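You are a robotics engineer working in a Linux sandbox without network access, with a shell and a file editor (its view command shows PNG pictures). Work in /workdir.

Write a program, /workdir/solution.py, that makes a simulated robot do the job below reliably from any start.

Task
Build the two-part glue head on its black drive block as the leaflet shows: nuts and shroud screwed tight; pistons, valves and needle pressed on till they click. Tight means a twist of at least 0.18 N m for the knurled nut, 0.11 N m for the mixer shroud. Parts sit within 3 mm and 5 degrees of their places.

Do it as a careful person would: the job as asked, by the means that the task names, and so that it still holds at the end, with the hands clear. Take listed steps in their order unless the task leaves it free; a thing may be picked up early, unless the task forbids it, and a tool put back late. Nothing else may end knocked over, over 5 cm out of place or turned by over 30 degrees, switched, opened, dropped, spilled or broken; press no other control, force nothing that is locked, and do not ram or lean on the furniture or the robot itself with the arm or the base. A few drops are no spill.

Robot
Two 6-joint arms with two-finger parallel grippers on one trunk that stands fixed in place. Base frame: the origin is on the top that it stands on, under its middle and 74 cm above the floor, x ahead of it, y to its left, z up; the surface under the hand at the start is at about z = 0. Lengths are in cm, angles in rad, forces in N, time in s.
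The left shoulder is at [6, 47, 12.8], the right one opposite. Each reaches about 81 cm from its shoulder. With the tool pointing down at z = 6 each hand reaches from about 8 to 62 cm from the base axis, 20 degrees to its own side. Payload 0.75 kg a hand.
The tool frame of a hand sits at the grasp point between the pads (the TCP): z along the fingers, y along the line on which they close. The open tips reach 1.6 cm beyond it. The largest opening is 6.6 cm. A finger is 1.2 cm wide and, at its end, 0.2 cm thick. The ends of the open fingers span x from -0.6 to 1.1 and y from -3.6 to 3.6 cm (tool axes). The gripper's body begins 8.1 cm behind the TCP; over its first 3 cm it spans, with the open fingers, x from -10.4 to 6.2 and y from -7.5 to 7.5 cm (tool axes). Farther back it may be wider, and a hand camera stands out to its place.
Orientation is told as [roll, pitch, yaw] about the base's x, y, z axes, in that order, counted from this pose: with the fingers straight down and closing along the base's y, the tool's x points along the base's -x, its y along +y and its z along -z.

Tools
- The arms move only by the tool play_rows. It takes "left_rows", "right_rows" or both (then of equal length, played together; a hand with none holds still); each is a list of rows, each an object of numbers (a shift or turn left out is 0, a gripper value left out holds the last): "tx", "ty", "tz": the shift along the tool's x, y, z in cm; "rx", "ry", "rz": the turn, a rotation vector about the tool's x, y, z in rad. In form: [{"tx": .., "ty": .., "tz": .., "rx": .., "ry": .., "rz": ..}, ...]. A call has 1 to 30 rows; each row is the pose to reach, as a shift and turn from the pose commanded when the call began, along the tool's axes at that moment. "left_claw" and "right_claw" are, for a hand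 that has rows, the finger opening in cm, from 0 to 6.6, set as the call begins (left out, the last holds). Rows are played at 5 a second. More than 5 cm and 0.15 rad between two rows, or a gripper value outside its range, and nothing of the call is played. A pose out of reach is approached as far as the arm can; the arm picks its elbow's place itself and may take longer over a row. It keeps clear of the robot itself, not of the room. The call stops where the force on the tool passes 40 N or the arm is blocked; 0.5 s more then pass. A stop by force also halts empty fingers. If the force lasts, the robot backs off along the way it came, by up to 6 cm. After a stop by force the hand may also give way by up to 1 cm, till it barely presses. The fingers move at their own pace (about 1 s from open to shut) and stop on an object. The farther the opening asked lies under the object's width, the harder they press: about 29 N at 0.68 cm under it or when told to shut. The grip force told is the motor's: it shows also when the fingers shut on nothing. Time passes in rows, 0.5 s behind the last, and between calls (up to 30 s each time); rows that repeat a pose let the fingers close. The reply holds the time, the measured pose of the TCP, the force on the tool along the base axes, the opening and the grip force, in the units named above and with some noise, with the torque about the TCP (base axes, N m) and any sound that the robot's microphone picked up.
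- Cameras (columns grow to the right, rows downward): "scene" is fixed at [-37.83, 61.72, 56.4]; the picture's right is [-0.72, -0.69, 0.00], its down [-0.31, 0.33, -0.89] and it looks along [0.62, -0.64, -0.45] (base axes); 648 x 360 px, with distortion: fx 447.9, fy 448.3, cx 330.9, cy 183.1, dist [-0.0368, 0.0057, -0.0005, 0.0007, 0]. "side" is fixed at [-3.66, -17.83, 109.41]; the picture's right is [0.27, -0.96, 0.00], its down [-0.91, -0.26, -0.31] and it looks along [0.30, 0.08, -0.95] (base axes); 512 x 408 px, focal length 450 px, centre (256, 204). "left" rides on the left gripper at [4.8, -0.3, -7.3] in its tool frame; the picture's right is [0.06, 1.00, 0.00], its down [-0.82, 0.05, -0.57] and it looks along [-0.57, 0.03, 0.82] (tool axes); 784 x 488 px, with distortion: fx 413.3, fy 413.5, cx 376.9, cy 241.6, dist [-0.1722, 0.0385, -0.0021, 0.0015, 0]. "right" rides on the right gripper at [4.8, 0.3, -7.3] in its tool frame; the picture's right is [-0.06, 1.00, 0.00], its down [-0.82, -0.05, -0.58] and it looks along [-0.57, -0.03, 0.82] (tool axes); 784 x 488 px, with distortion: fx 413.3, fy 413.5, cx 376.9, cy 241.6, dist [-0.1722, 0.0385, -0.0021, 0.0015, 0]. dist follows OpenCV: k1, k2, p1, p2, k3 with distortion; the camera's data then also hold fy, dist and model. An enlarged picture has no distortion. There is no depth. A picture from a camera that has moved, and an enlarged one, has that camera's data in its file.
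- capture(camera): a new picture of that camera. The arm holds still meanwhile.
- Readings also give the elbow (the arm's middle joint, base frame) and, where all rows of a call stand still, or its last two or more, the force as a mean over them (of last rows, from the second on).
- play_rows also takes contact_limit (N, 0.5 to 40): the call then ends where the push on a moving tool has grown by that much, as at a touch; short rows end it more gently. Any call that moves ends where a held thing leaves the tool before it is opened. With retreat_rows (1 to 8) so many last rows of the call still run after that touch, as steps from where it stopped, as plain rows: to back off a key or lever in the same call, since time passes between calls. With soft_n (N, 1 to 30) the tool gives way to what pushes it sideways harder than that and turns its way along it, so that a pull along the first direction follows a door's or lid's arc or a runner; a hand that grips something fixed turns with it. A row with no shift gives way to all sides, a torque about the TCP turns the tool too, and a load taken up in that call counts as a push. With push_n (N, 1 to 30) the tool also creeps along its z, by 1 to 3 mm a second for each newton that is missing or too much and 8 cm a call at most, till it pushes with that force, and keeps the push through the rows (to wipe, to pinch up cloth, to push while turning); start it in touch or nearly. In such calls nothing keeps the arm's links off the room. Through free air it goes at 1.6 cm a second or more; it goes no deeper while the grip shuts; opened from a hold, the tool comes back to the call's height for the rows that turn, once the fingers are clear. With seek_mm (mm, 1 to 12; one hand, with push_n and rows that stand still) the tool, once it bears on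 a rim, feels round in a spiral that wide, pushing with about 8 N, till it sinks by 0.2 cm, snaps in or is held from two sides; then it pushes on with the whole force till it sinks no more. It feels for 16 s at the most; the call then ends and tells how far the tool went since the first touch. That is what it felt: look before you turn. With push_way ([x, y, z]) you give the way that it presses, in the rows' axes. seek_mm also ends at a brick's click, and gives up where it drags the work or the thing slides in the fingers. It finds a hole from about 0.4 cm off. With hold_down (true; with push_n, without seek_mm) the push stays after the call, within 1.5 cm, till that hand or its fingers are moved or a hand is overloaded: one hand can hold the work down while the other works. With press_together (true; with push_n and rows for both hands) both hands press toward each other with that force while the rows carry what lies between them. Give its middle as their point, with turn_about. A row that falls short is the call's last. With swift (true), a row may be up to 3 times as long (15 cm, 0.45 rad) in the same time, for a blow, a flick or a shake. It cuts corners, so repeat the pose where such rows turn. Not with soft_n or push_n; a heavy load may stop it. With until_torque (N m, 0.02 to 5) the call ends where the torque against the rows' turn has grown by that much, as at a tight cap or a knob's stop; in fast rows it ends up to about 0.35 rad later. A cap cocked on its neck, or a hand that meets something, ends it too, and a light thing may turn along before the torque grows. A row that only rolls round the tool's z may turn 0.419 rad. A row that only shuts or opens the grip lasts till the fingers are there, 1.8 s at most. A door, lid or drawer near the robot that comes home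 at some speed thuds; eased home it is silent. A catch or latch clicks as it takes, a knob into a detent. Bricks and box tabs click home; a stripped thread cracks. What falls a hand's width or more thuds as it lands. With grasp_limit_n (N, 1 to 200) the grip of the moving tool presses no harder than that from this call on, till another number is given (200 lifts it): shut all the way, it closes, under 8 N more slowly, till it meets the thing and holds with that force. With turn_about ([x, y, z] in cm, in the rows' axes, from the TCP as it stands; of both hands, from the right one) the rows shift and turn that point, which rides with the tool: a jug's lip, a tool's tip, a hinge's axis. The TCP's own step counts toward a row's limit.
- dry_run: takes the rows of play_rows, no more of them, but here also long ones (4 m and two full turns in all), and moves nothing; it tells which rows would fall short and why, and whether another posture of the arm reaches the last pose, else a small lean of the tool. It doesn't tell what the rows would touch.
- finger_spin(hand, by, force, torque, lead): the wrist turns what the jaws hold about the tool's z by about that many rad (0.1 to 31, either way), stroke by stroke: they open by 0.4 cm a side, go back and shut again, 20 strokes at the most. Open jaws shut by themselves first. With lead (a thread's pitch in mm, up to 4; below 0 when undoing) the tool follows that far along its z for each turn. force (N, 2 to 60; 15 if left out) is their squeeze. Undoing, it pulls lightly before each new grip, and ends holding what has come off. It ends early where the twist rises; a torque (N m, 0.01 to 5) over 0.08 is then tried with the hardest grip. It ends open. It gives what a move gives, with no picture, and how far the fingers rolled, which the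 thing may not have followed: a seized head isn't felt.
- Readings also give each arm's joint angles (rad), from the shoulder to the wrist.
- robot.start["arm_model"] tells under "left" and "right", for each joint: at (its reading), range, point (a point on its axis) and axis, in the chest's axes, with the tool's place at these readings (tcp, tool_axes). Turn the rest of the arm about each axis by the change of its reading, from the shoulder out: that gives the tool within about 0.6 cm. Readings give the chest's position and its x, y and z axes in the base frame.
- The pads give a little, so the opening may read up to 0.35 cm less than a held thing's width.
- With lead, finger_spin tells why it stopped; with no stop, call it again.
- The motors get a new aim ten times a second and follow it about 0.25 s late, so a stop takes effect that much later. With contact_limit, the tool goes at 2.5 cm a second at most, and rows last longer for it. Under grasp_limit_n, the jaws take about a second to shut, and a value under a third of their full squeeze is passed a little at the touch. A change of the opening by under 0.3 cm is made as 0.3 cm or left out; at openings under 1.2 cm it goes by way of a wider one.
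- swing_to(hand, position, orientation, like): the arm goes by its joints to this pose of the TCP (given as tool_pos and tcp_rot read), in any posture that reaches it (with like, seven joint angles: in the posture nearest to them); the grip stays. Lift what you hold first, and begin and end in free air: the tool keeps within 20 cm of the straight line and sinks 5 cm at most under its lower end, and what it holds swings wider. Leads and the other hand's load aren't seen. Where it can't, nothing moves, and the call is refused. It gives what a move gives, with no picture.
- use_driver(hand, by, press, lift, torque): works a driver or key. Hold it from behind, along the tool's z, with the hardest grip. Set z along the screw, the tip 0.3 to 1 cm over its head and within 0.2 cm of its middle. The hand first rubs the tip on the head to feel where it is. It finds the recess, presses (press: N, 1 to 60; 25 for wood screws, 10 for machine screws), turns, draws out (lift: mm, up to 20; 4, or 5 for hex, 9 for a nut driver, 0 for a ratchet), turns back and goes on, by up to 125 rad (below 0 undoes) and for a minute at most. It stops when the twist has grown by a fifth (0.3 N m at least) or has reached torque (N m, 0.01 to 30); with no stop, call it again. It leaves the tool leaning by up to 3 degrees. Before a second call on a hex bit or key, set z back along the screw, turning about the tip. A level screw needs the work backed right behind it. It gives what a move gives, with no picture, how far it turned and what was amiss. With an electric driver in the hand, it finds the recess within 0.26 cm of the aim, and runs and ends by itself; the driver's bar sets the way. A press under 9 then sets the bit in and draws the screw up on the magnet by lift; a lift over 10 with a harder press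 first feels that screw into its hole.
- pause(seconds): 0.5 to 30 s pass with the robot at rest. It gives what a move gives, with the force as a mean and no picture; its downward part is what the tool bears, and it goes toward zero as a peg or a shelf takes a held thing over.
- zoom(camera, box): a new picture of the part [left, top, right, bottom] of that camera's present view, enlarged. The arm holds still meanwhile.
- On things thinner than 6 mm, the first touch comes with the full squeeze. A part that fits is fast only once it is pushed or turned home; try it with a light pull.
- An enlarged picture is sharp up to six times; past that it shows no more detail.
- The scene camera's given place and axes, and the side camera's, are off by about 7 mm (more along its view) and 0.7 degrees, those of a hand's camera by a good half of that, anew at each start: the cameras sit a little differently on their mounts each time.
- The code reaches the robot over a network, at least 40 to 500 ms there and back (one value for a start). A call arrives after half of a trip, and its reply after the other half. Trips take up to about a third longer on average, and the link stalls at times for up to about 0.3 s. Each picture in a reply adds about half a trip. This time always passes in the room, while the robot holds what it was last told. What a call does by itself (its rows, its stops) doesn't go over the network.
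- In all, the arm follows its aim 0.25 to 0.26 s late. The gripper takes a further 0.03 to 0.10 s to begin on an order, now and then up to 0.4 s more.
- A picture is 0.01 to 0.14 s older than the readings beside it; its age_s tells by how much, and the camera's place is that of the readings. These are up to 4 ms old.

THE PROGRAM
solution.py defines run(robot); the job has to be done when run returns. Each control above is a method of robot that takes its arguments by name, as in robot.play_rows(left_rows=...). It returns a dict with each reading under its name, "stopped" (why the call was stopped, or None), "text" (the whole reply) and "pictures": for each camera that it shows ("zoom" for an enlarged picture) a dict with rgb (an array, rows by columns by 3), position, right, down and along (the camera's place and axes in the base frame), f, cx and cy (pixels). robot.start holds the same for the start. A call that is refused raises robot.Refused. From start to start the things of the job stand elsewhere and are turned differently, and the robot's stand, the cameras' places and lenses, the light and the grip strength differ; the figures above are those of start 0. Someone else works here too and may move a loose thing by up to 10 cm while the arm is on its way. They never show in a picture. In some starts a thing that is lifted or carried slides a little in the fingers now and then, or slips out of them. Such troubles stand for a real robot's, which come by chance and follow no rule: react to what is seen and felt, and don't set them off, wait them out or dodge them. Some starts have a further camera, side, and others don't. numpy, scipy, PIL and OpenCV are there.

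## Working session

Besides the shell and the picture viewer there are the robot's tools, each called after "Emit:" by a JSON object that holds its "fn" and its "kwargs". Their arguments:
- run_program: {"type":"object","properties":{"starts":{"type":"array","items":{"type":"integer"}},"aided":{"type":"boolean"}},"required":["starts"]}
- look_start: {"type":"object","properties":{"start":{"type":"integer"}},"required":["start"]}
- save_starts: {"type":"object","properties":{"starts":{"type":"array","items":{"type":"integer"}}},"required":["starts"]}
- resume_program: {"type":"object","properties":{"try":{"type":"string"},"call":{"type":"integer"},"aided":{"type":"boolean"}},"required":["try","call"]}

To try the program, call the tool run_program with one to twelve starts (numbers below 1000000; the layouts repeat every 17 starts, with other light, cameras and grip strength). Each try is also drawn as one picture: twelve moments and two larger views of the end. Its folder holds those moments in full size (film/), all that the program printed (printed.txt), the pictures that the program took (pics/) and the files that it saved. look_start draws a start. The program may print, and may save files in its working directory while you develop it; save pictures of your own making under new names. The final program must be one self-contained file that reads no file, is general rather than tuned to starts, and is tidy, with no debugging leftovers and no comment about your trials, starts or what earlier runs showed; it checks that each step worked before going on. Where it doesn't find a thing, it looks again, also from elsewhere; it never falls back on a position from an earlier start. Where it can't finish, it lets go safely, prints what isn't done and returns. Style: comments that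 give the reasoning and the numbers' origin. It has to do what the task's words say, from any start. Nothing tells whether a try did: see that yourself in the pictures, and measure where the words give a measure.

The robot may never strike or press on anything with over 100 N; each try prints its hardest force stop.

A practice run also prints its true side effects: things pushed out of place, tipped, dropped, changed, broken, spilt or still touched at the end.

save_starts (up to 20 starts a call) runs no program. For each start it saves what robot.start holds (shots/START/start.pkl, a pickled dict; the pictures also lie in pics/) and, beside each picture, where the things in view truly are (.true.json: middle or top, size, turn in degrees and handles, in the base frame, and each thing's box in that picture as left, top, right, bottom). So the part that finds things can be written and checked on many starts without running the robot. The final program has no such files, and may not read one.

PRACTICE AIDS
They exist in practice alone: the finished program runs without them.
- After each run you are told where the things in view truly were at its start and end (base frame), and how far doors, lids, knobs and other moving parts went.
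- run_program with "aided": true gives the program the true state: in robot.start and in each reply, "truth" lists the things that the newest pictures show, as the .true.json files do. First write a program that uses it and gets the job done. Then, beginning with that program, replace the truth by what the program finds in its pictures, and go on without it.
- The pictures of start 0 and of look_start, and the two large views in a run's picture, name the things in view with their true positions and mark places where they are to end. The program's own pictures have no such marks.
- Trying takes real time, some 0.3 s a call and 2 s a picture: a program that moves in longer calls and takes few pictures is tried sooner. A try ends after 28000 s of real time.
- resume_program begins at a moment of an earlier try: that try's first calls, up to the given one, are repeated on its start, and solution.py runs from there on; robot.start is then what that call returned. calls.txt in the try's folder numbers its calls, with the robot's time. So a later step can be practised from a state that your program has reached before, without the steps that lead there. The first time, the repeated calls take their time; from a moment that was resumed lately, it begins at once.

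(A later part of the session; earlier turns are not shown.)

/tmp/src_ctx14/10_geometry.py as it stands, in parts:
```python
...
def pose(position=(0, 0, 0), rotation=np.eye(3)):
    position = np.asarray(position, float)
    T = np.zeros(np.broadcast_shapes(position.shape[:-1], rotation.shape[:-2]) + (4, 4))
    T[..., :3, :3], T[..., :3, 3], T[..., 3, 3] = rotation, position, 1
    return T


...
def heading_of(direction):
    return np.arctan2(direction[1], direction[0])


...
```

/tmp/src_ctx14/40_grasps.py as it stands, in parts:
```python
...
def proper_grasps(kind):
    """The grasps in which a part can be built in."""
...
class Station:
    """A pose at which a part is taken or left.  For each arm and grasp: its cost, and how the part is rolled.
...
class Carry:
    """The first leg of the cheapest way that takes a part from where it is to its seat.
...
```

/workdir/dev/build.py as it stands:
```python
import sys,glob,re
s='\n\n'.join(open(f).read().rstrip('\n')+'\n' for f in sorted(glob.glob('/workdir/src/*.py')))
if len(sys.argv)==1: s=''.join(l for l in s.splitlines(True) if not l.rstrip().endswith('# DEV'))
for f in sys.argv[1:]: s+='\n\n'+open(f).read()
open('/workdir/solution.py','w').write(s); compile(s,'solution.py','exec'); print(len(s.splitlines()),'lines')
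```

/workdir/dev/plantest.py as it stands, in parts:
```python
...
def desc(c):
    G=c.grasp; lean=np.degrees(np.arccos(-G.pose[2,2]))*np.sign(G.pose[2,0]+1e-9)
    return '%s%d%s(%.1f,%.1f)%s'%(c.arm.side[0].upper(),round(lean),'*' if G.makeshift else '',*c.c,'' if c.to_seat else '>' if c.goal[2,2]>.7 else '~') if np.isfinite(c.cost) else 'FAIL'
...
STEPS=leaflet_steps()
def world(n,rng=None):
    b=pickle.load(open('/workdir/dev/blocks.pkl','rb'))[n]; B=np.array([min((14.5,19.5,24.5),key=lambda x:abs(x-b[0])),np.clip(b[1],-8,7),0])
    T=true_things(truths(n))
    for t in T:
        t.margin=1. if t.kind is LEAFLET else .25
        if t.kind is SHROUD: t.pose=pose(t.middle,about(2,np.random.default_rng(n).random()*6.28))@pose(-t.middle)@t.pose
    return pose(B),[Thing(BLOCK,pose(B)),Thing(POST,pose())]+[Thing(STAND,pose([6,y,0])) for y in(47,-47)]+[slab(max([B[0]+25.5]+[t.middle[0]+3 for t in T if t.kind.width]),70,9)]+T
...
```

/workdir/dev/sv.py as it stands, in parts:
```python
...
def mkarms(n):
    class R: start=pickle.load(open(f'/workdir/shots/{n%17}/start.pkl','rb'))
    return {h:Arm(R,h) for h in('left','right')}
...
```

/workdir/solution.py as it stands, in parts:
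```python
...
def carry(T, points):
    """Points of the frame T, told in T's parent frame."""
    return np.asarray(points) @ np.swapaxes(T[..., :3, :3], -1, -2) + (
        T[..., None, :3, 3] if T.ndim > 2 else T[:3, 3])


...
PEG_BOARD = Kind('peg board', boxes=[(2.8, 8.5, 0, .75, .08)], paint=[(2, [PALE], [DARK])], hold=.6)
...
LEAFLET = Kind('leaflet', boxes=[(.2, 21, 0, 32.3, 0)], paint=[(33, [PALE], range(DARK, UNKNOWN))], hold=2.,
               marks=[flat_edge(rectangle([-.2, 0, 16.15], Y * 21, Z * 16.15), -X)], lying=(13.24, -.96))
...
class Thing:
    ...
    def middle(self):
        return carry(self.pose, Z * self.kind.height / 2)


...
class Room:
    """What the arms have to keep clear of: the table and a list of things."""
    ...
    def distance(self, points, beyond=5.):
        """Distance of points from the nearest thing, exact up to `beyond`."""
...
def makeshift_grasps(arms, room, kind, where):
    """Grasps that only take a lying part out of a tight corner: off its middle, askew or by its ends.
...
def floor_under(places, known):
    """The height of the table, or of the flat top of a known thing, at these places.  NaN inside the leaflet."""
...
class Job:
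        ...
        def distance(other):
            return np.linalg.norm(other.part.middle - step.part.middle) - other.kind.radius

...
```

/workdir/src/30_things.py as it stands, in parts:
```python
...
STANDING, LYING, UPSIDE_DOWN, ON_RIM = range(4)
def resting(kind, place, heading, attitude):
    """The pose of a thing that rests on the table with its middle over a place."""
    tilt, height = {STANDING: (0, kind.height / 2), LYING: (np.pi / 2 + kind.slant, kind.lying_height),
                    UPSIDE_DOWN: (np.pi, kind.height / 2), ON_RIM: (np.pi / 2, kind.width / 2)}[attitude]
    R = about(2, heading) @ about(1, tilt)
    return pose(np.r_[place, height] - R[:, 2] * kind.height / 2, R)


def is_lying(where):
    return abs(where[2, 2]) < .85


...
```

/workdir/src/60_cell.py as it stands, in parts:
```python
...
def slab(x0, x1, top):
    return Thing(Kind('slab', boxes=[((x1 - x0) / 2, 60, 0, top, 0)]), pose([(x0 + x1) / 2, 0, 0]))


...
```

View /workdir/runs/046_start135/film.png

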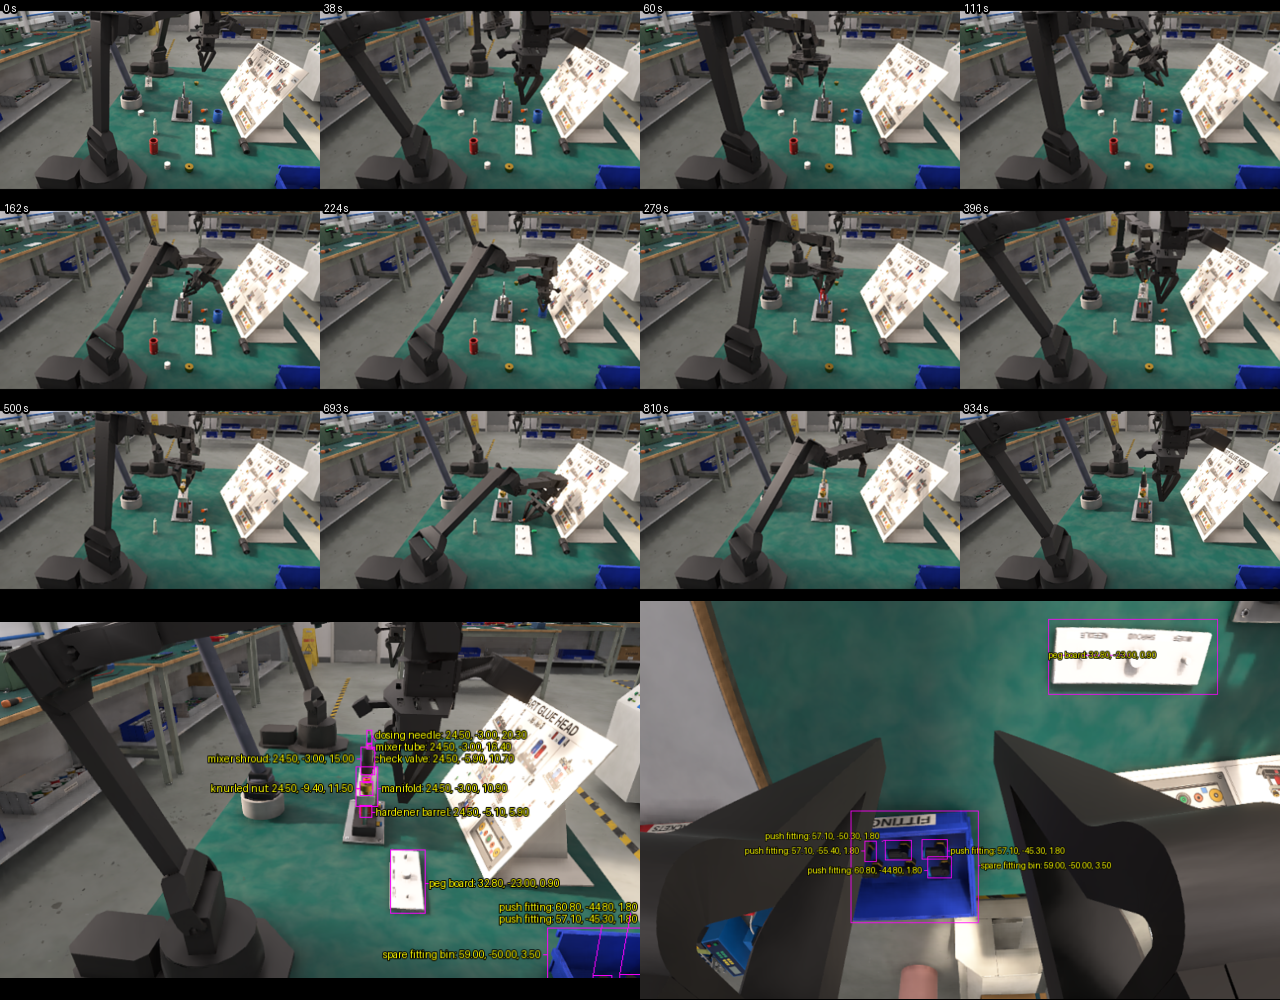

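```bash
cd /workdir; cat runs/046_start*/calls.txt | cut -d' ' -f4- | sed 's/[0-9.]\+/N/g' | sort | uniq -c | sort -rn | head; ls runs/046_start135/pics | grep png | tr '\n' ' '; echo; ls runs/046_start132/pics | grep png | tr '\n' ' '; echo; for s in $(seq 125 136); do echo -n "$s: "; grep -c capture runs/046_start$s/calls.txt; done; cat dev/mont.py
```

```text
   5959 play_rows
    879 capture
000_left.png 000_right.png 000_scene.png 000_side.png 003_left.png 006_left.png 008_left.png 011_left.png 013_left.png 015_left.png 018_left.png 020_left.png 023_left.png 026_left.png 028_left.png 031_left.png 033_left.png 037_right.png 040_right.png 042_right.png 045_right.png 048_right.png 050_right.png 052_right.png 055_right.png 057_right.png 060_right.png 062_right.png 064_right.png 067_right.png 070_right.png 072_left.png 076_right.png 079_right.png 082_right.png 085_right.png 095_right.png 114_right.png 124_right.png 144_right.png 147_right.png 149_right.png 151_right.png 160_right.png 175_right.png 177_right.png 188_right.png 190_right.png 193_right.png 201_right.png 219_right.png 223_left.png 231_left.png 245_left.png 248_left.png 257_left.png 272_left.png 334_right.png 342_right.png 353_right.png 384_right.png 393_right.png 401_right.png 409_right.png 418_right.png 426_right.png 442_right.png 452_right.png 454_right.png 456_right.png 466_right.png 476_right.png 485_right.png 504_right.png 514_right.png 528_right.png 530_right.png 540_right.png 557_right.png 586_right.png 594_right.png 
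000_left.png 000_right.png 000_scene.png 000_side.png 003_left.png 006_left.png 008_left.png 010_left.png 013_left.png 015_left.png 018_left.png 020_left.png 022_left.png 025_left.png 027_left.png 030_left.png 032_left.png 036_right.png 039_right.png 041_right.png 043_right.png 046_right.png 049_right.png 051_right.png 053_right.png 056_right.png 059_right.png 061_right.png 063_right.png 066_right.png 069_right.png 073_left.png 077_right.png 080_right.png 082_right.png 086_left.png 103_left.png 115_left.png 122_left.png 140_right.png 148_right.png 167_left.png 177_left.png 191_left.png 195_right.png 202_right.png 217_right.png 221_left.png 228_left.png 243_left.png 246_left.png 256_left.png 270_left.png 331_right.png 341_right.png 344_right.png 346_right.png 353_right.png 368_right.png 426_left.png 434_left.png 442_left.png 451_left.png 465_right.png 479_right.png 489_right.png 496_right.png 504_right.png 512_right.png 529_right.png 536_right.png 551_right.png 554_right.png 561_right.png 570_right.png 572_right.png 574_right.png 576_right.png 585_right.png 601_right.png 624_right.png 634_right.png 
125: 66
126: 70
127: 70
128: 80
129: 72
130: 80
131: 73
132: 78
133: 70
134: 66
135: 77
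136: 77
import sys
from PIL import Image, ImageDraw
def mont(files,out,cols=3,scale=0.66):
    ims=[Image.open(f).convert('RGB') if isinstance(f,str) else Image.fromarray(f) for f in files]
    w,h=int(max(i.size[0] for i in ims)*scale),int(max(i.size[1] for i in ims)*scale)
    W=Image.new('RGB',(w*cols,h*((len(ims)+cols-1)//cols)))
    for i,(im,f) in enumerate(zip(ims,files)):
        im=im.resize((int(im.size[0]*scale),int(im.size[1]*scale)),Image.LANCZOS)
        ImageDraw.Draw(im).text((3,3),f.split('/')[-1] if isinstance(f,str) else str(i),fill=(255,255,0))
        W.paste(im,((i%cols)*w,(i//cols)*h))
    W.save(out)
if __name__=='__main__':
    mont(sys.argv[3:],'/workdir/pics/m.png',int(sys.argv[1]),float(sys.argv[2]))
```

```bash
cd /workdir; A=runs/046_start135/pics; B=runs/046_start132/pics; python3 dev/mont.py 3 0.6 $A/148_right.png $A/177_left.png $A/202_right.png $B/160_right.png $B/175_right.png $B/201_right.png 2>&1 | tail -1; ls $A | grep -c png; ls $B/160* $A/148*
```

```text
FileNotFoundError: [Errno 2] No such file or directory: 'runs/046_start135/pics/148_right.png'
81ls: cannot access 'runs/046_start132/pics/160*': No such file or directory
ls: cannot access 'runs/046_start135/pics/148*': No such file or directory
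```

```bash
cd /workdir; A=runs/046_start132/pics; B=runs/046_start135/pics; python3 dev/mont.py 3 0.6 $A/148_right.png $A/177_left.png $A/202_right.png $B/160_right.png $B/201_right.png $B/231_left.png 2>&1 | tail -1
```

```text
(no output)
```

View /workdir/pics/m.png

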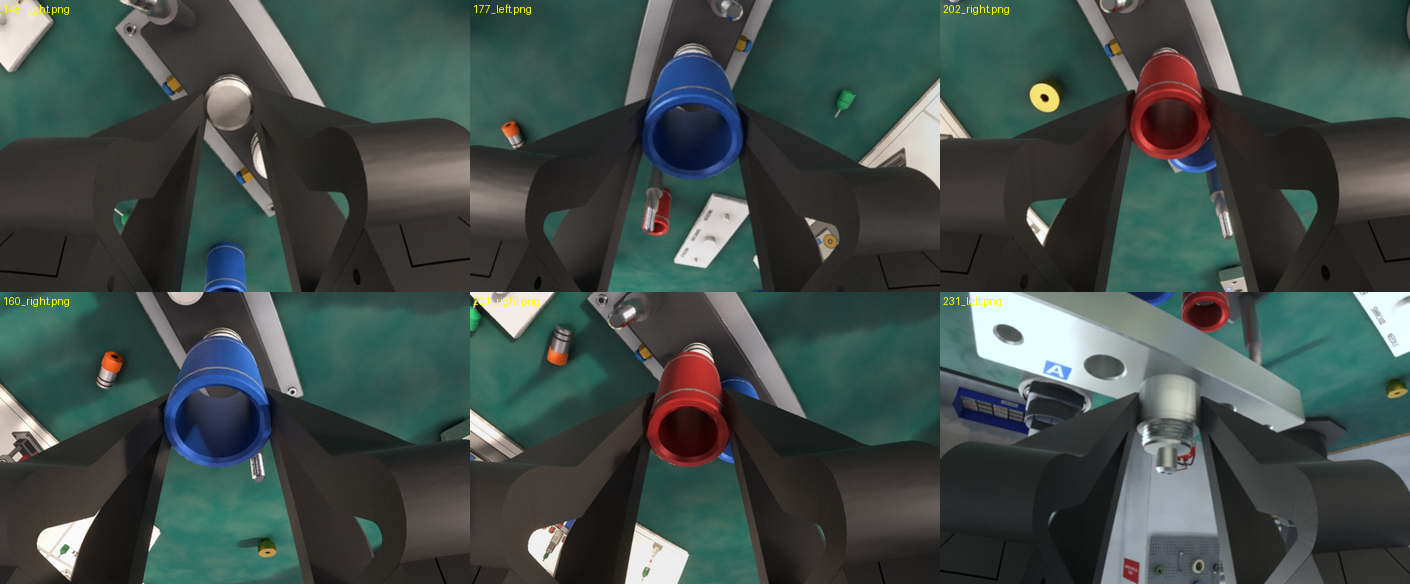

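```bash
cd /workdir; cat dev/plantest.py; echo ------; cat dev/layouts.py; echo -----; cat dev/falltest.py
```

```text
"""plans the whole job offline from the survey of a run: plantest.py RUN..."""
from ev import *
def desc(c):
    G=c.grasp; lean=np.degrees(np.arccos(-G.pose[2,2]))*np.sign(G.pose[2,0]+1e-9)
    return '%s%d%s(%.1f,%.1f)%s'%(c.arm.side[0].upper(),round(lean),'*' if G.makeshift else '',*c.c,'' if c.to_seat else '>' if c.goal[2,2]>.7 else '~') if np.isfinite(c.cost) else 'FAIL'
from layouts import truths
STEPS=leaflet_steps()
def world(n,rng=None):
    b=pickle.load(open('/workdir/dev/blocks.pkl','rb'))[n]; B=np.array([min((14.5,19.5,24.5),key=lambda x:abs(x-b[0])),np.clip(b[1],-8,7),0])
    T=true_things(truths(n))
    for t in T:
        t.margin=1. if t.kind is LEAFLET else .25
        if t.kind is SHROUD: t.pose=pose(t.middle,about(2,np.random.default_rng(n).random()*6.28))@pose(-t.middle)@t.pose
    return pose(B),[Thing(BLOCK,pose(B)),Thing(POST,pose())]+[Thing(STAND,pose([6,y,0])) for y in(47,-47)]+[slab(max([B[0]+25.5]+[t.middle[0]+3 for t in T if t.kind.width]),70,9)]+T
if __name__=='__main__':
  only=sys.argv[1]
  for n in map(int,sys.argv[2:]):
    arms=list(mkarms(n).values()); B,things=world(n); out=[]; t0=time.time(); P={}
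    for s in STEPS: P[s]=max((t for t in things if t.kind is s.kind and t not in P.values()),key=lambda t:t.middle[1])
    fixed=[t for t in things if t not in P.values()]
    for i,s in enumerate(STEPS):
        p=P[s]; built=[Thing(o.kind,B@o.seat) for o in STEPS[:i]]
        then,bare=(Station(arms,Room(t),proper_grasps(s.kind),s.kind,p.pose).costs.min() for t in(fixed+built,fixed))
        if i and then>min(bare+3,8):
            now=[t for t in things if t is not p]; c=Carry(arms,Room(now),s.kind,p.pose,B@s.seat,s.entry+1.3,Room(now+built)); out.append('EARLY '+s.kind.name.split()[-1][:4]+':'+desc(c))
            if np.isfinite(c.cost): p.pose=c.goal
    for s in STEPS:
        p=P[s]; txt=s.kind.name.split()[-1][:4]+':'; room=Room([t for t in things if t is not p])
        if only!='all' and not any(o in s.kind.name for o in only.split(',')): p.pose=B@s.seat; continue
        for k in range(5):
            c=Carry(arms,room,s.kind,p.pose,B@s.seat,s.entry+1.3); txt+=desc(c); p.pose=c.goal
            if c.to_seat or not np.isfinite(c.cost): break
        p.pose=B@s.seat; out.append(txt)
    print(n,'%.0fs'%(time.time()-t0),' '.join(out),flush=True)
------
"""true layouts from the saved starts, with made-up headings for lying parts"""
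import json,glob,pickle,runpy,sys,numpy as np
sys.path.insert(0,'/workdir/dev')
def truths(n):
    T={}
    for f in sorted(glob.glob(f'/workdir/shots/{n}/pics/*.true.json')):
        d=json.load(open(f)); d=d if isinstance(d,list) else d.get('things',d)
        for o in d: T[(o['name'],tuple(round(x) for x in o['centre']))]=o
    return list(T.values())
-----
"""plans the way to the seat for parts that have fallen anywhere, in any attitude: falltest.py SEED COUNT [kind]"""
from plantest import *
rng=np.random.default_rng(int(sys.argv[1]))
for trial in range(int(sys.argv[2])):
    n=int(rng.integers(17)); arms=list(mkarms(n).values()); B,things=world(n); P={}
    for s in STEPS: P[s]=max((t for t in things if t.kind is s.kind and t not in P.values()),key=lambda t:t.middle[1])
    opts=[(i,a) for i,s in enumerate(STEPS) for a in [LYING]+[UPSIDE_DOWN]*s.kind.flips+[ON_RIM]*(s.kind is NUT) if len(sys.argv)<4 or sys.argv[3] in s.kind.name]
    i,att=opts[(trial+int(sys.argv[1])*7)%len(opts)]; s=STEPS[i]; p=P[s]
    for o in STEPS[:i]: P[o].pose=B@o.seat
    room=Room([t for t in things if t is not p])
    for _ in range(200):
        w=rng.random()**2; xy=(p.middle*(1-w)+B[:3,3]*w)[:2]+rng.normal(0,5,2)
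        where=resting(s.kind,xy,rng.random()*6.28,att)
        if xy[0]>0 and room.distance(carry(where,s.kind.rims[:,0])).min()>-.2: break
    p.pose=where; txt=''
    for k in range(5):
        c=Carry(arms,room,s.kind,p.pose,B@s.seat,s.entry+1.3); txt+=desc(c); near=room.distance(carry(where,s.kind.rims[:,0])).min(); p.pose=c.goal
        if c.to_seat or not np.isfinite(c.cost): break
    print(n,s.kind.name,'SLUR'[att],xy.round(0),'gap %.1f'%near,txt,flush=True)
```

```bash
cd /workdir; python3 dev/build.py exp/dev.py >/dev/null; cp dev/final_v2.py solution.py; cd dev; sed -n 1,40p ev.py | cut -c1-260; cat > gaps.py <<'EOF'
from plantest import *
rows=[]
for n in range(17):
    B,things=world(n)
    parts=[t for t in things if t.kind.width]
    for p in parts:
        pts=carry(p.pose,p.kind.rims[:,0])
        def d(ts): return Room([Thing(t.kind,t.pose,0) for t in ts]).distance(pts,30.).min() if ts else 99
        rows.append((n,p.kind.name,*p.middle[:2],np.hypot(*p.middle[:2]),min(np.hypot(p.middle[0]-6,abs(p.middle[1])-47),99),d([things[0]]),d([t for t in parts if t is not p]),d([t for t in things if t.kind is LEAFLET]),d([t for t in things if t.kind is PEG_BOARD]),*(p.middle[:2]-B[:2,3])))
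import collections
A=np.array([r[2:] for r in rows],float)
np.set_printoptions(precision=1,suppress=True,linewidth=200)
print('x y rpost rstand block parts leaflet peg dx dy')
print(np.percentile(A,[0,2,5,10,50,90,98,100],axis=0))
for k in sorted({r[1] for r in rows}):
    a=np.array([r[2:] for r in rows if r[1]==k],float); print(k,'dx',np.percentile(a[:,8],[0,25,50,75,100]),'dy',np.percentile(a[:,9],[0,25,50,75,100]),'rpost',a[:,2].min().round(1))
EOF
OMP_NUM_THREADS=1 python3 gaps.py
```

```text
"""offline access to a run's events and pictures"""
from sv import *
import os
KINDS.update({k.name:k for k in(BLOCK,POST,STAND)}); KINDS['stand of an arm']=STAND
class Run:
    def __init__(s,name):
        s.d=glob.glob(f'/workdir/runs/{name}')[0]; s.E,s.calls=pickle.load(open(s.d+'/events.pkl','rb'))
        fs=sorted((f for f in glob.glob(s.d+'/pics/*.png') if not os.path.basename(f).startswith('000')),key=lambda f:int(os.path.basename(f).split('_')[0]))
        s.files=dict(zip([i+1 for i,c in enumerate(s.calls) if c[0] in('capture','zoom')],fs))
    def event(s,n,what=None): return [e for e in s.E if e[1]['n']==n and e[0]!='creep' and (what is None or e[0]==what)][-1]
    def view(s,n,cal=None):
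        st=s.event(n)[1]; c=st if cal is None else [e[1] for e in s.E if e[1].get('side')==st['side'] and e[1]['n']>=cal][0]
        a=mkarms(0)[st['side']]; a.true=Chain(a.side); a.true.offsets,a.true.upper,a.true.fore,a.true.shoulder=c['true']; a.mount=c['mount']
        v=loadview(a,s.files[n],st['opening']); v.things=[Thing(KINDS[k],p) for k,p in st['things']]; v.truth=st['truth']; return v
    def show(s,n,k=1,what=None,box=None,key='pose'):
        v=s.view(n); T=[Thing(KINDS[e[2]['kind']],e[2][key]) for e in s.E if e[1]['n']==n and e[0] not in('picture','creep') and (what is None or e[0]==what)]
        im=draw(v,T,k=k); cv2.putText(im,str(n),(5,20),0,.7,(255,0,255),2)
        return im if box is None else im[int(box[1]*k):int(box[3]*k),int(box[0]*k):int(box[2]*k)]
if __name__=='__main__':
    r=Run(sys.argv[1]); mont([r.show(int(n)) for n in sys.argv[4:]],'/tmp/a.png',int(sys.argv[2]),float(sys.argv[3]))
x y rpost rstand block parts leaflet peg dx dy
[[  0.1 -45.4   7.8  12.   -0.4   0.5   1.4   0.1 -20.9 -42.6]
 [  2.  -38.7   9.2  16.    0.1   2.2   3.9   1.  -19.2 -36.6]
 [  5.2 -36.7  13.5  18.6   1.    2.4   4.5   2.4 -17.4 -35. ]
 [  7.7 -30.8  16.1  20.8   2.8   3.    5.7   3.5 -13.5 -31.2]
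 [ 23.9  -5.4  32.4  36.8  10.1   6.3  23.7  20.6   3.   -4.4]
 [ 38.9  25.4  46.1  50.5  23.3  12.6  99.   99.   15.   25.9]
 [ 42.4  35.3  53.5  55.7  27.2  17.2  99.   99.   20.1  33.2]
 [ 46.6  39.5  55.1  57.1  30.   24.2  99.   99.   26.   36.8]]
check valve dx [-17.5  -6.3   5.1  12.8  20.3] dy [-42.3 -20.2  -7.8  -0.1  15.6] rpost 9.2
dosing needle dx [-18.7  -4.4   7.9  13.5  17.2] dy [-34.9 -22.8 -14.1  -0.2  11.5] rpost 9.2
hardener barrel dx [-19.4  -8.2  10.1  14.4  22.9] dy [-33.  -25.4 -18.   -6.3   0.3] rpost 11.1
knurled nut dx [-20.6 -12.8  -2.6   7.   26. ] dy [-42.6 -29.2  -3.9  22.4  31. ] rpost 8.4
large piston dx [-18.   -7.7  -1.9  10.7  20.2] dy [-7.2  0.7 22.  25.4 35.9] rpost 10.5
manifold dx [-20.9   2.3   5.    9.6  12.5] dy [ 8.1 16.2 24.3 28.2 36.8] rpost 16.6
mixer shroud dx [-12.4   2.6   3.6   9.1  22.1] dy [-36.6 -33.9 -23.2  -9.9   6.6] rpost 22.3
mixer tube dx [-11.3  -6.5   0.1  12.7  17.1] dy [-33.8 -15.7 -12.2  -0.1  20.4] rpost 13.7
resin barrel dx [-20.8 -13.1   2.9   9.3  14.6] dy [-6.7 14.1 20.6 26.1 35.9] rpost 13.5
small piston dx [-16.6  -9.   -3.    9.   15.6] dy [-34.7 -14.2  -8.1   8.   19.9] rpost 7.8
```

```bash
cd /workdir/dev; cat > synth.py <<'EOF'
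"""plans whole jobs on made-up layouts: synth.py FIRST LAST"""
from plantest import *
POOL={}
for n in range(17):
    for t in world(n)[1]:
        if t.kind.width: POOL.setdefault(t.kind.name,[]).append((t.middle[:2],is_lying(t.pose)))
def made_up(seed):
    rng=np.random.default_rng(seed); n=int(rng.integers(17)); B,things=world(n)
    parts=[t for t in things if t.kind.width]; fixed=[t for t in things if not t.kind.width and t.kind.name!='slab']; placed=[]
    for p in sorted(parts,key=lambda t:-t.kind.radius):
        for _ in range(2000):
            xy,ly=POOL[p.kind.name][rng.integers(len(POOL[p.kind.name]))]; xy=xy+rng.normal(0,4,2)
            w=resting(p.kind,xy,rng.random()*6.28,LYING if ly else STANDING); pts=carry(w,p.kind.rims[:,0])
            def d(ts): return Room([Thing(t.kind,t.pose,0) for t in ts]).distance(pts,30.).min() if ts else 99
            rs=np.hypot(xy[0]-6,abs(xy[1])-47)
            if xy[0]>0 and abs(xy[1])<46 and xy[0]<B[0,3]+26 and np.hypot(*xy)>7.8 and 12<rs<57.2 and d(fixed)>.3 and d([t for t in fixed if t.kind is LEAFLET])>1.4 and d(placed)>1.5: break
        p.pose=w; placed.append(p)
    return n,B,fixed+[slab(max([B[0,3]+25.5]+[t.middle[0]+3 for t in parts]),70,9)]+parts
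if __name__=='__main__':
  for seed in range(int(sys.argv[1]),int(sys.argv[2])):
    n,B,things=made_up(seed); arms=list(mkarms(n).values()); out=[]; t0=time.time(); P={}
    for s in STEPS: P[s]=max((t for t in things if t.kind is s.kind and t not in P.values()),key=lambda t:t.middle[1])
    fixed=[t for t in things if t not in P.values()]
    for i,s in enumerate(STEPS):
        p=P[s]; built=[Thing(o.kind,B@o.seat) for o in STEPS[:i]]
        then,bare=(Station(arms,Room(t),proper_grasps(s.kind),s.kind,p.pose).costs.min() for t in(fixed+built,fixed))
        if i and not then<min(bare+3,8):
            now=[t for t in things if t is not p]; c=Carry(arms,Room(now),s.kind,p.pose,B@s.seat,s.entry+1.3,Room(now+built))
            if np.isfinite(c.cost): p.pose=c.goal
    for s in STEPS:
        p=P[s]; txt=''; room=Room([t for t in things if t is not p]); at=p.middle.copy(); w=p.pose
        for k in range(5):
            c=Carry(arms,room,s.kind,p.pose,B@s.seat,s.entry+1.3); txt+=desc(c); p.pose=c.goal
            if c.to_seat or not np.isfinite(c.cost): break
        if not c.to_seat or not np.isfinite(c.cost):
            c=Carry(arms,Room([t for t in things if t is not p and (t in fixed or t.pose[2,3]>3)]),s.kind,w,B@s.seat,s.entry+1.3)
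            out.append('%s at %s head %.0f: %s alone:%s'%(s.kind.name,at.round(1),np.degrees(heading_of(w[:3,2])),txt,desc(c)))
        p.pose=B@s.seat
    print(seed,'block',B[:2,3],'%.0fs'%(time.time()-t0),' | '.join(out) or 'ok',flush=True)
EOF
head -12 sv.py | cut -c1-220
(OMP_NUM_THREADS=1 timeout 560 python3 synth.py 0 40 > /tmp/synth_a.txt 2>&1 &) ; OMP_NUM_THREADS=1 timeout 560 python3 synth.py 40 80 > /tmp/synth_b.txt 2>&1; sleep 2; cat /tmp/synth_a.txt /tmp/synth_b.txt | grep -c ' ok$'; cat /tmp/synth_a.txt /tmp/synth_b.txt | grep -v ' ok$'
```

```text
"""offline access to the survey pictures"""
import sys,glob,pickle,json,time; sys.path[:0]=['/workdir','/workdir/dev']; sys.dont_write_bytecode=True
from solution import *
from PIL import Image
from mont import mont
np.set_printoptions(precision=2,suppress=True,linewidth=200)
KINDS={k.name:k for k in(LARGE_PISTON,SMALL_PISTON,RESIN_BARREL,HARDENER_BARREL,MANIFOLD,NUT,VALVE,MIXER,SHROUD,NEEDLE,PEG_BOARD,LEAFLET)}
def mkarms(n):
    class R: start=pickle.load(open(f'/workdir/shots/{n%17}/start.pkl','rb'))
    return {h:Arm(R,h) for h in('left','right')}
def loadview(arm,f,opening=6.6):
    p=json.load(open(f[:-4]+'.json')); p['rgb']=np.array(Image.open(f).convert('RGB')); arm.opening=opening; v=View(arm,p); v.name=f; v.raw=p['rgb']; return v
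0
Traceback (most recent call last):
  File "/workdir/dev/synth.py", line 33, in <module>
    c=Carry(arms,room,s.kind,p.pose,B@s.seat,s.entry+1.3); txt+=desc(c); p.pose=c.goal
                                                                ~~~~^^^
  File "/workdir/dev/plantest.py", line 5, in desc
    return '%s%d%s(%.1f,%.1f)%s'%(c.arm.side[0].upper(),round(lean),'*' if G.makeshift else '',*c.c,'' if c.to_seat else '>' if c.goal[2,2]>.7 else '~') if np.isfinite(c.cost) else 'FAIL'
                                                                                                ^^^
AttributeError: 'Carry' object has no attribute 'c'
Traceback (most recent call last):
  File "/workdir/dev/synth.py", line 33, in <module>
    c=Carry(arms,room,s.kind,p.pose,B@s.seat,s.entry+1.3); txt+=desc(c); p.pose=c.goal
                                                                ~~~~^^^
  File "/workdir/dev/plantest.py", line 5, in desc
    return '%s%d%s(%.1f,%.1f)%s'%(c.arm.side[0].upper(),round(lean),'*' if G.makeshift else '',*c.c,'' if c.to_seat else '>' if c.goal[2,2]>.7 else '~') if np.isfinite(c.cost) else 'FAIL'
                                                                                                ^^^
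AttributeError: 'Carry' object has no attribute 'c'
```

```bash
cd /workdir/dev; sed -i "s/,\*c.c,/,*getattr(c,'c',(0,0)),/" plantest.py; (OMP_NUM_THREADS=1 timeout 550 python3 synth.py 0 60 > /tmp/synth_a.txt 2>&1 &) ; OMP_NUM_THREADS=1 timeout 550 python3 synth.py 60 120 > /tmp/synth_b.txt 2>&1; sleep 5; cat /tmp/synth_a.txt /tmp/synth_b.txt | grep -c ' ok$'; cat /tmp/synth_a.txt /tmp/synth_b.txt | grep -v ' ok$'
```

```text
51
1 block [24.5 -3.6] 22s dosing needle at [  2.3 -33.8   0.6] head 94: FAIL alone:FAIL
2 block [14.5 -8. ] 18s dosing needle at [ 7.1 -8.1  0.6] head 71: FAIL alone:FAIL
24 block [19.5 -7.7] 22s dosing needle at [  4.  -35.    0.6] head -53: FAIL alone:FAIL
26 block [14.5 -8. ] 28s check valve at [ 38.3 -15.3   0.7] head 22: FAIL alone:FAIL | dosing needle at [40.   3.3  0.6] head -159: FAIL alone:FAIL
```

```bash
cd /workdir/dev; cat > synth2.py <<'EOF'
"""can a single part be taken at made-up places? synth2.py FIRST LAST kinds"""
from plantest import *
from synth import POOL
import solution
WORLDS={n:world(n) for n in range(17)}
SMALL=[p for k in('check valve','dosing needle','small piston','knurled nut','hardener barrel') for p in POOL[k]]
def case(seed,name):
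    rng=np.random.default_rng(seed); n=int(rng.integers(17)); B,things=WORLDS[n]
    kind=KINDS[name]; fixed=[t for t in things if not t.kind.width]; ly=POOL[name][0][1]
    for _ in range(2000):
        pool=POOL[name] if rng.random()<.6 or kind.radius>3.5 else SMALL
        xy=pool[rng.integers(len(pool))][0]+rng.normal(0,3,2)
        w=resting(kind,xy,rng.random()*6.28,LYING if ly else STANDING); pts=carry(w,kind.rims[:,0])
        def d(ts): return Room([Thing(t.kind,t.pose,0) for t in ts]).distance(pts,30.).min() if ts else 99
        rs=np.hypot(xy[0]-6,abs(xy[1])-47)
        if (xy[0]>0 and abs(xy[1])<46 and np.hypot(*xy)>7.8 and 12<rs<57.2 and d(fixed)>.3 and d([t for t in fixed if t.kind is LEAFLET])>1.4
            and not np.isnan(floor_under(np.array([[*xy,0]]),fixed)[0])): return n,B,fixed,w
def cost(n,fixed,kind,w):
    arms=list(mkarms(n).values()); room=Room(fixed); c=Station(arms,room,proper_grasps(kind),kind,w).costs.min(); star=''
    if is_lying(w) and c>4:
        for _ in range(3):
            c=min(c,Station(arms,room,makeshift_grasps(arms,room,kind,w),kind,w).costs.min()); star='*'
            if np.isfinite(c): break
    return c,star
if __name__=='__main__':
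  for name in [k for k in POOL if any(o in k for o in sys.argv[3].split(','))]:
    C=[];st=0
    for seed in range(int(sys.argv[1]),int(sys.argv[2])):
        n,B,fixed,w=case(seed,name); c,s=cost(n,fixed,KINDS[name],w); C.append(c); st+=bool(s)
        if np.isinf(c): print('  ',seed,name,'block',B[:2,3],Thing(KINDS[name],w).middle[:2].round(1),'head %.0f'%np.degrees(heading_of(w[:3,2])),flush=True)
    print(name,'fail %d of %d, makeshift %d'%(np.isinf(C).sum(),len(C),st),flush=True)
EOF
(OMP_NUM_THREADS=1 timeout 550 python3 synth2.py 0 200 needle,piston,nut,tube > /tmp/synth_a.txt 2>&1 &) ; OMP_NUM_THREADS=1 timeout 550 python3 synth2.py 0 200 valve,shroud,barrel,manifold > /tmp/synth_b.txt 2>&1; sleep 20; cat /tmp/synth_a.txt /tmp/synth_b.txt
```

```text
mixer tube fail 0 of 200, makeshift 0
large piston fail 0 of 200, makeshift 0
small piston fail 0 of 200, makeshift 0
knurled nut fail 0 of 200, makeshift 0
   26 dosing needle block [14.5 -8. ] [ 9.3 -3.4] head -67
resin barrel fail 0 of 200, makeshift 0
hardener barrel fail 0 of 200, makeshift 0
manifold fail 0 of 200, makeshift 0
check valve fail 0 of 200, makeshift 15
mixer shroud fail 0 of 200, makeshift 3
```

```bash
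cd /workdir/dev; sleep 30; cat /tmp/synth_a.txt; (OMP_NUM_THREADS=1 timeout 520 python3 synth2.py 200 800 needle > /tmp/synth_a.txt 2>&1 &) ; OMP_NUM_THREADS=1 timeout 520 python3 synth2.py 200 800 valve,shroud > /tmp/synth_b.txt 2>&1; sleep 20; cat /tmp/synth_a.txt /tmp/synth_b.txt
```

```text
mixer tube fail 0 of 200, makeshift 0
large piston fail 0 of 200, makeshift 0
small piston fail 0 of 200, makeshift 0
knurled nut fail 0 of 200, makeshift 0
   26 dosing needle block [14.5 -8. ] [ 9.3 -3.4] head -67
   122 dosing needle block [14.5 -8. ] [ 8.7 -6.4] head 37
   438 dosing needle block [24.5 -2.2] [ 17.8 -43.3] head 108
   758 dosing needle block [19.5  1.3] [  0.5 -34.1] head -85
dosing needle fail 2 of 600, makeshift 89
dosing needle fail 2 of 200, makeshift 37
   758 check valve block [19.5  1.3] [  0.5 -34.1] head -85
check valve fail 1 of 600, makeshift 63
   758 mixer shroud block [19.5  1.3] [  0.5 -34.1] head -85
mixer shroud fail 1 of 600, makeshift 11
```

```bash
cd /workdir/dev; (OMP_NUM_THREADS=1 timeout 540 python3 falltest.py 11 400 > /tmp/fall_a.txt 2>&1 &) ; OMP_NUM_THREADS=1 timeout 540 python3 falltest.py 12 400 > /tmp/fall_b.txt 2>&1; sleep 3; cat /tmp/fall_a.txt /tmp/fall_b.txt | wc -l; cat /tmp/fall_a.txt /tmp/fall_b.txt | grep "FAIL\|Error"; cd ..; grep -h "slipped" runs/04[1345]*/log.txt runs/03[2356]*/log.txt | wc -l; ls -d runs/04[1345]* runs/03[2356]* | wc -l
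```

```text
344
10 manifold L [19. 35.] gap 3.7 FAIL
2 mixer shroud L [11.  3.] gap 1.0 FAIL
11 knurled nut U [12. -3.] gap 2.1 FAIL
15 manifold L [23. 10.] gap -0.0 FAIL
11 knurled nut U [ 17. -45.] gap 0.0 FAIL
14 dosing needle L [ 4. -9.] gap 2.1 FAIL
11 knurled nut U [10. -4.] gap 3.3 FAIL
10 manifold L [22. 39.] gap 4.3 FAIL
14 dosing needle L [ 5. -9.] gap 3.3 FAIL
16 manifold L [14.  5.] gap 2.3 FAIL
16 manifold L [12. 22.] gap 5.0 FAIL
21
96
```

```bash
cd /workdir; cp -r src /tmp/src_ctx15; grep -n "def makeshift_grasps" -A 24 src/40_grasps.py; sed -n 95,122p src/80_job.py; sed -n 166,212p src/80_job.py; cat exp/valves.py
```

```text
40:def makeshift_grasps(arms, room, kind, where):
41-    """Grasps that only take a lying part out of a tight corner: off its middle, askew or by its ends.
42-
43-    They are found by drawing many at random, and again near the best of those.
44-    """
45-    first, last = (.4, .9) if kind is NEEDLE else (.5, kind.height - .4)
46-    by_ends = kind is not NEEDLE and kind.height + SPARE < OPEN
47-
48-    def grasp(draw):
49-        hold, skew, lean, across, along, side, way = draw
50-        hold, skew, width = first + hold * (last - first), skew - .5, max(kind.width, kind.foot)
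51-        if by_ends and way > .7:
52-            hold, skew, width = kind.height / 2, skew / 2 + np.pi / 2, kind.height
53-        frame = about(0, skew) @ about(1, (.6 + 1.95 * lean) * (1 if side > .5 else -1))
54-        askew = min(abs(skew), abs(skew - np.pi / 2))
55-        return Grasp(frame, hold, [.65 * across - .05, 0, 1 + .35 * along], width + 1.6 * askew, 1 + 2 * askew, True)
56-
57-    draws = CHANCE.random((400, 7))
58-    for spread in .15, .08, .04, 0:
59-        grasps = [grasp(draw) for draw in draws]
60-        costs = Station(arms, room, grasps, kind, where, least=-3).costs.min(0) + [g.cost for g in grasps]
61-        best = np.argsort(costs)[:15]
62-        draws = np.r_[draws[best], np.clip(np.repeat(draws[best], 12, 0) + CHANCE.normal(0, spread, (180, 7)), 0, 1)]
63-    return [grasps[i] for i in best]
64-
                hand.put_back()
                raise
            part.pose = hand.arm.tool() @ hand.held
            hand.arm.slide(shifted(hand.arm.tool(), 2 * Z))
            raise Lost('it slipped out of the fingers')

    def feed(self, hand, step):
        """Tries a few times to insert the part that a hand holds, measuring anew each time."""
        manifold = next(part for part in self.parts() if part.kind is MANIFOLD)
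        anchor = manifold if manifold.home and step.kind is not NUT else self.cell.block
        for attempt in range(4):
            try:
                return hand.insert(step, anchor)
            except Trouble:
                log('trouble', sys.exc_info()[1])  # DEV
                if not hand.holds():
                    raise
                height = (hand.arm.tool() @ hand.held)[2, 3] - hand.plan.goal[2, 3]
                if height < step.entry + .8:
                    hand.arm.relax()
                    hand.arm.slide(shifted(hand.arm.tool(), Z * (step.entry + HOVER - height)))
                elif attempt:
                    raise
        raise Trouble('it does not go in')

    def check(self, step):
        """Sees whether a part that has no click or thread to tell it has gone all the way down."""
        cell, part = self.cell, step.part
        return part.home

    def persist(self, step, action, patience):
        """Repeats an action till it tells that it is finished, finding its part again if need be.  Tells if it is."""
        step.part.troubles, lost = 0, False
        for _ in range(8 + 3 * patience):
            try:
                if lost:
                    self.locate(step)
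                    lost = False
                if action():
                    return True
            except Trouble as why:
                log('trouble', why)  # DEV
                step.part.troubles, lost, self.why = step.part.troubles + 1, lost or isinstance(why, Lost), why
                if step.part.troubles > patience:
                    break
        return False

    def build(self):
        cell = self.cell
        cell.survey()
        for step in self.steps:   # of two parts that are alike, the one farther left goes to the left seat
            step.part = max((thing for thing in cell.known(*self.parts()) if thing.kind is step.kind),
                            key=lambda thing: thing.middle[1])
        log('surveyed', self)  # DEV
        for step in self.steps[1:]:
            self.persist(step, lambda: self.make_way(step), 3)
        for step in self.steps:
            if not self.persist(step, lambda: self.advance(step), MAX_TROUBLES):
                raise Trouble(f'{step.kind.name}: {self.why}')
            step.part.pose = self.seat(step)
            log('done', self, step)  # DEV


def run(robot):
    job = Job(robot)
    try:
        job.build()
    except Trouble as why:
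        print(f'Stopped: {why}.')
        print('Not done:', ', '.join(step.kind.name for step in job.steps if not (step.part and step.part.home)))
    for arm in job.cell.arms:
        try:
            job.cell.park(arm)
        except Trouble as why:
            print(f'The {arm.side} hand is not parked: {why}.')
# experiment: manifold and valves only; the first press on a valve is spoiled by a sideways error
_steps=leaflet_steps
def _build(self):
    cell=self.cell; cell.survey()
    for step in self.steps:
        step.part=max((t for t in cell.known(*self.parts()) if t.kind is step.kind),key=lambda t:t.middle[1])
    log('surveyed',self)
    for step in self.steps:
        if step.kind in(MANIFOLD,NUT,VALVE):
            if not self.persist(step,lambda:self.advance(step),MAX_TROUBLES): raise Trouble(f'{step.kind.name}: {self.why}')
            step.part.pose=self.seat(step); log('done',self,step)
_Job.build=_build
_insert=Hand.insert; _press=Arm.press; _SPOIL=[0]
_SEEN=[]
def _ins(self,step,anchor):
    if self.part.kind is VALVE and self.part not in _SEEN:
        _SEEN.append(self.part); _SPOIL[0]=(.24,.5)[len(_SEEN)-1]
        if len(_SEEN)==2: VALVE.fussy=0
    try: return _insert(self,step,anchor)
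    finally: _SPOIL[0]=0; VALVE.fussy=14.
def _pr(self,force,goal,point,rows=3):
    if _SPOIL[0]:
        d=_SPOIL[0]*unit((self.tool()[:3,3]-self.true.shoulder[:3,3])*[1,1,0]); _SPOIL[0]=0; self.bias[:3]-=d; out('SPOIL',-d)
    return _press(self,force,goal,point,rows)
Hand.insert=_ins; Arm.press=_pr
```

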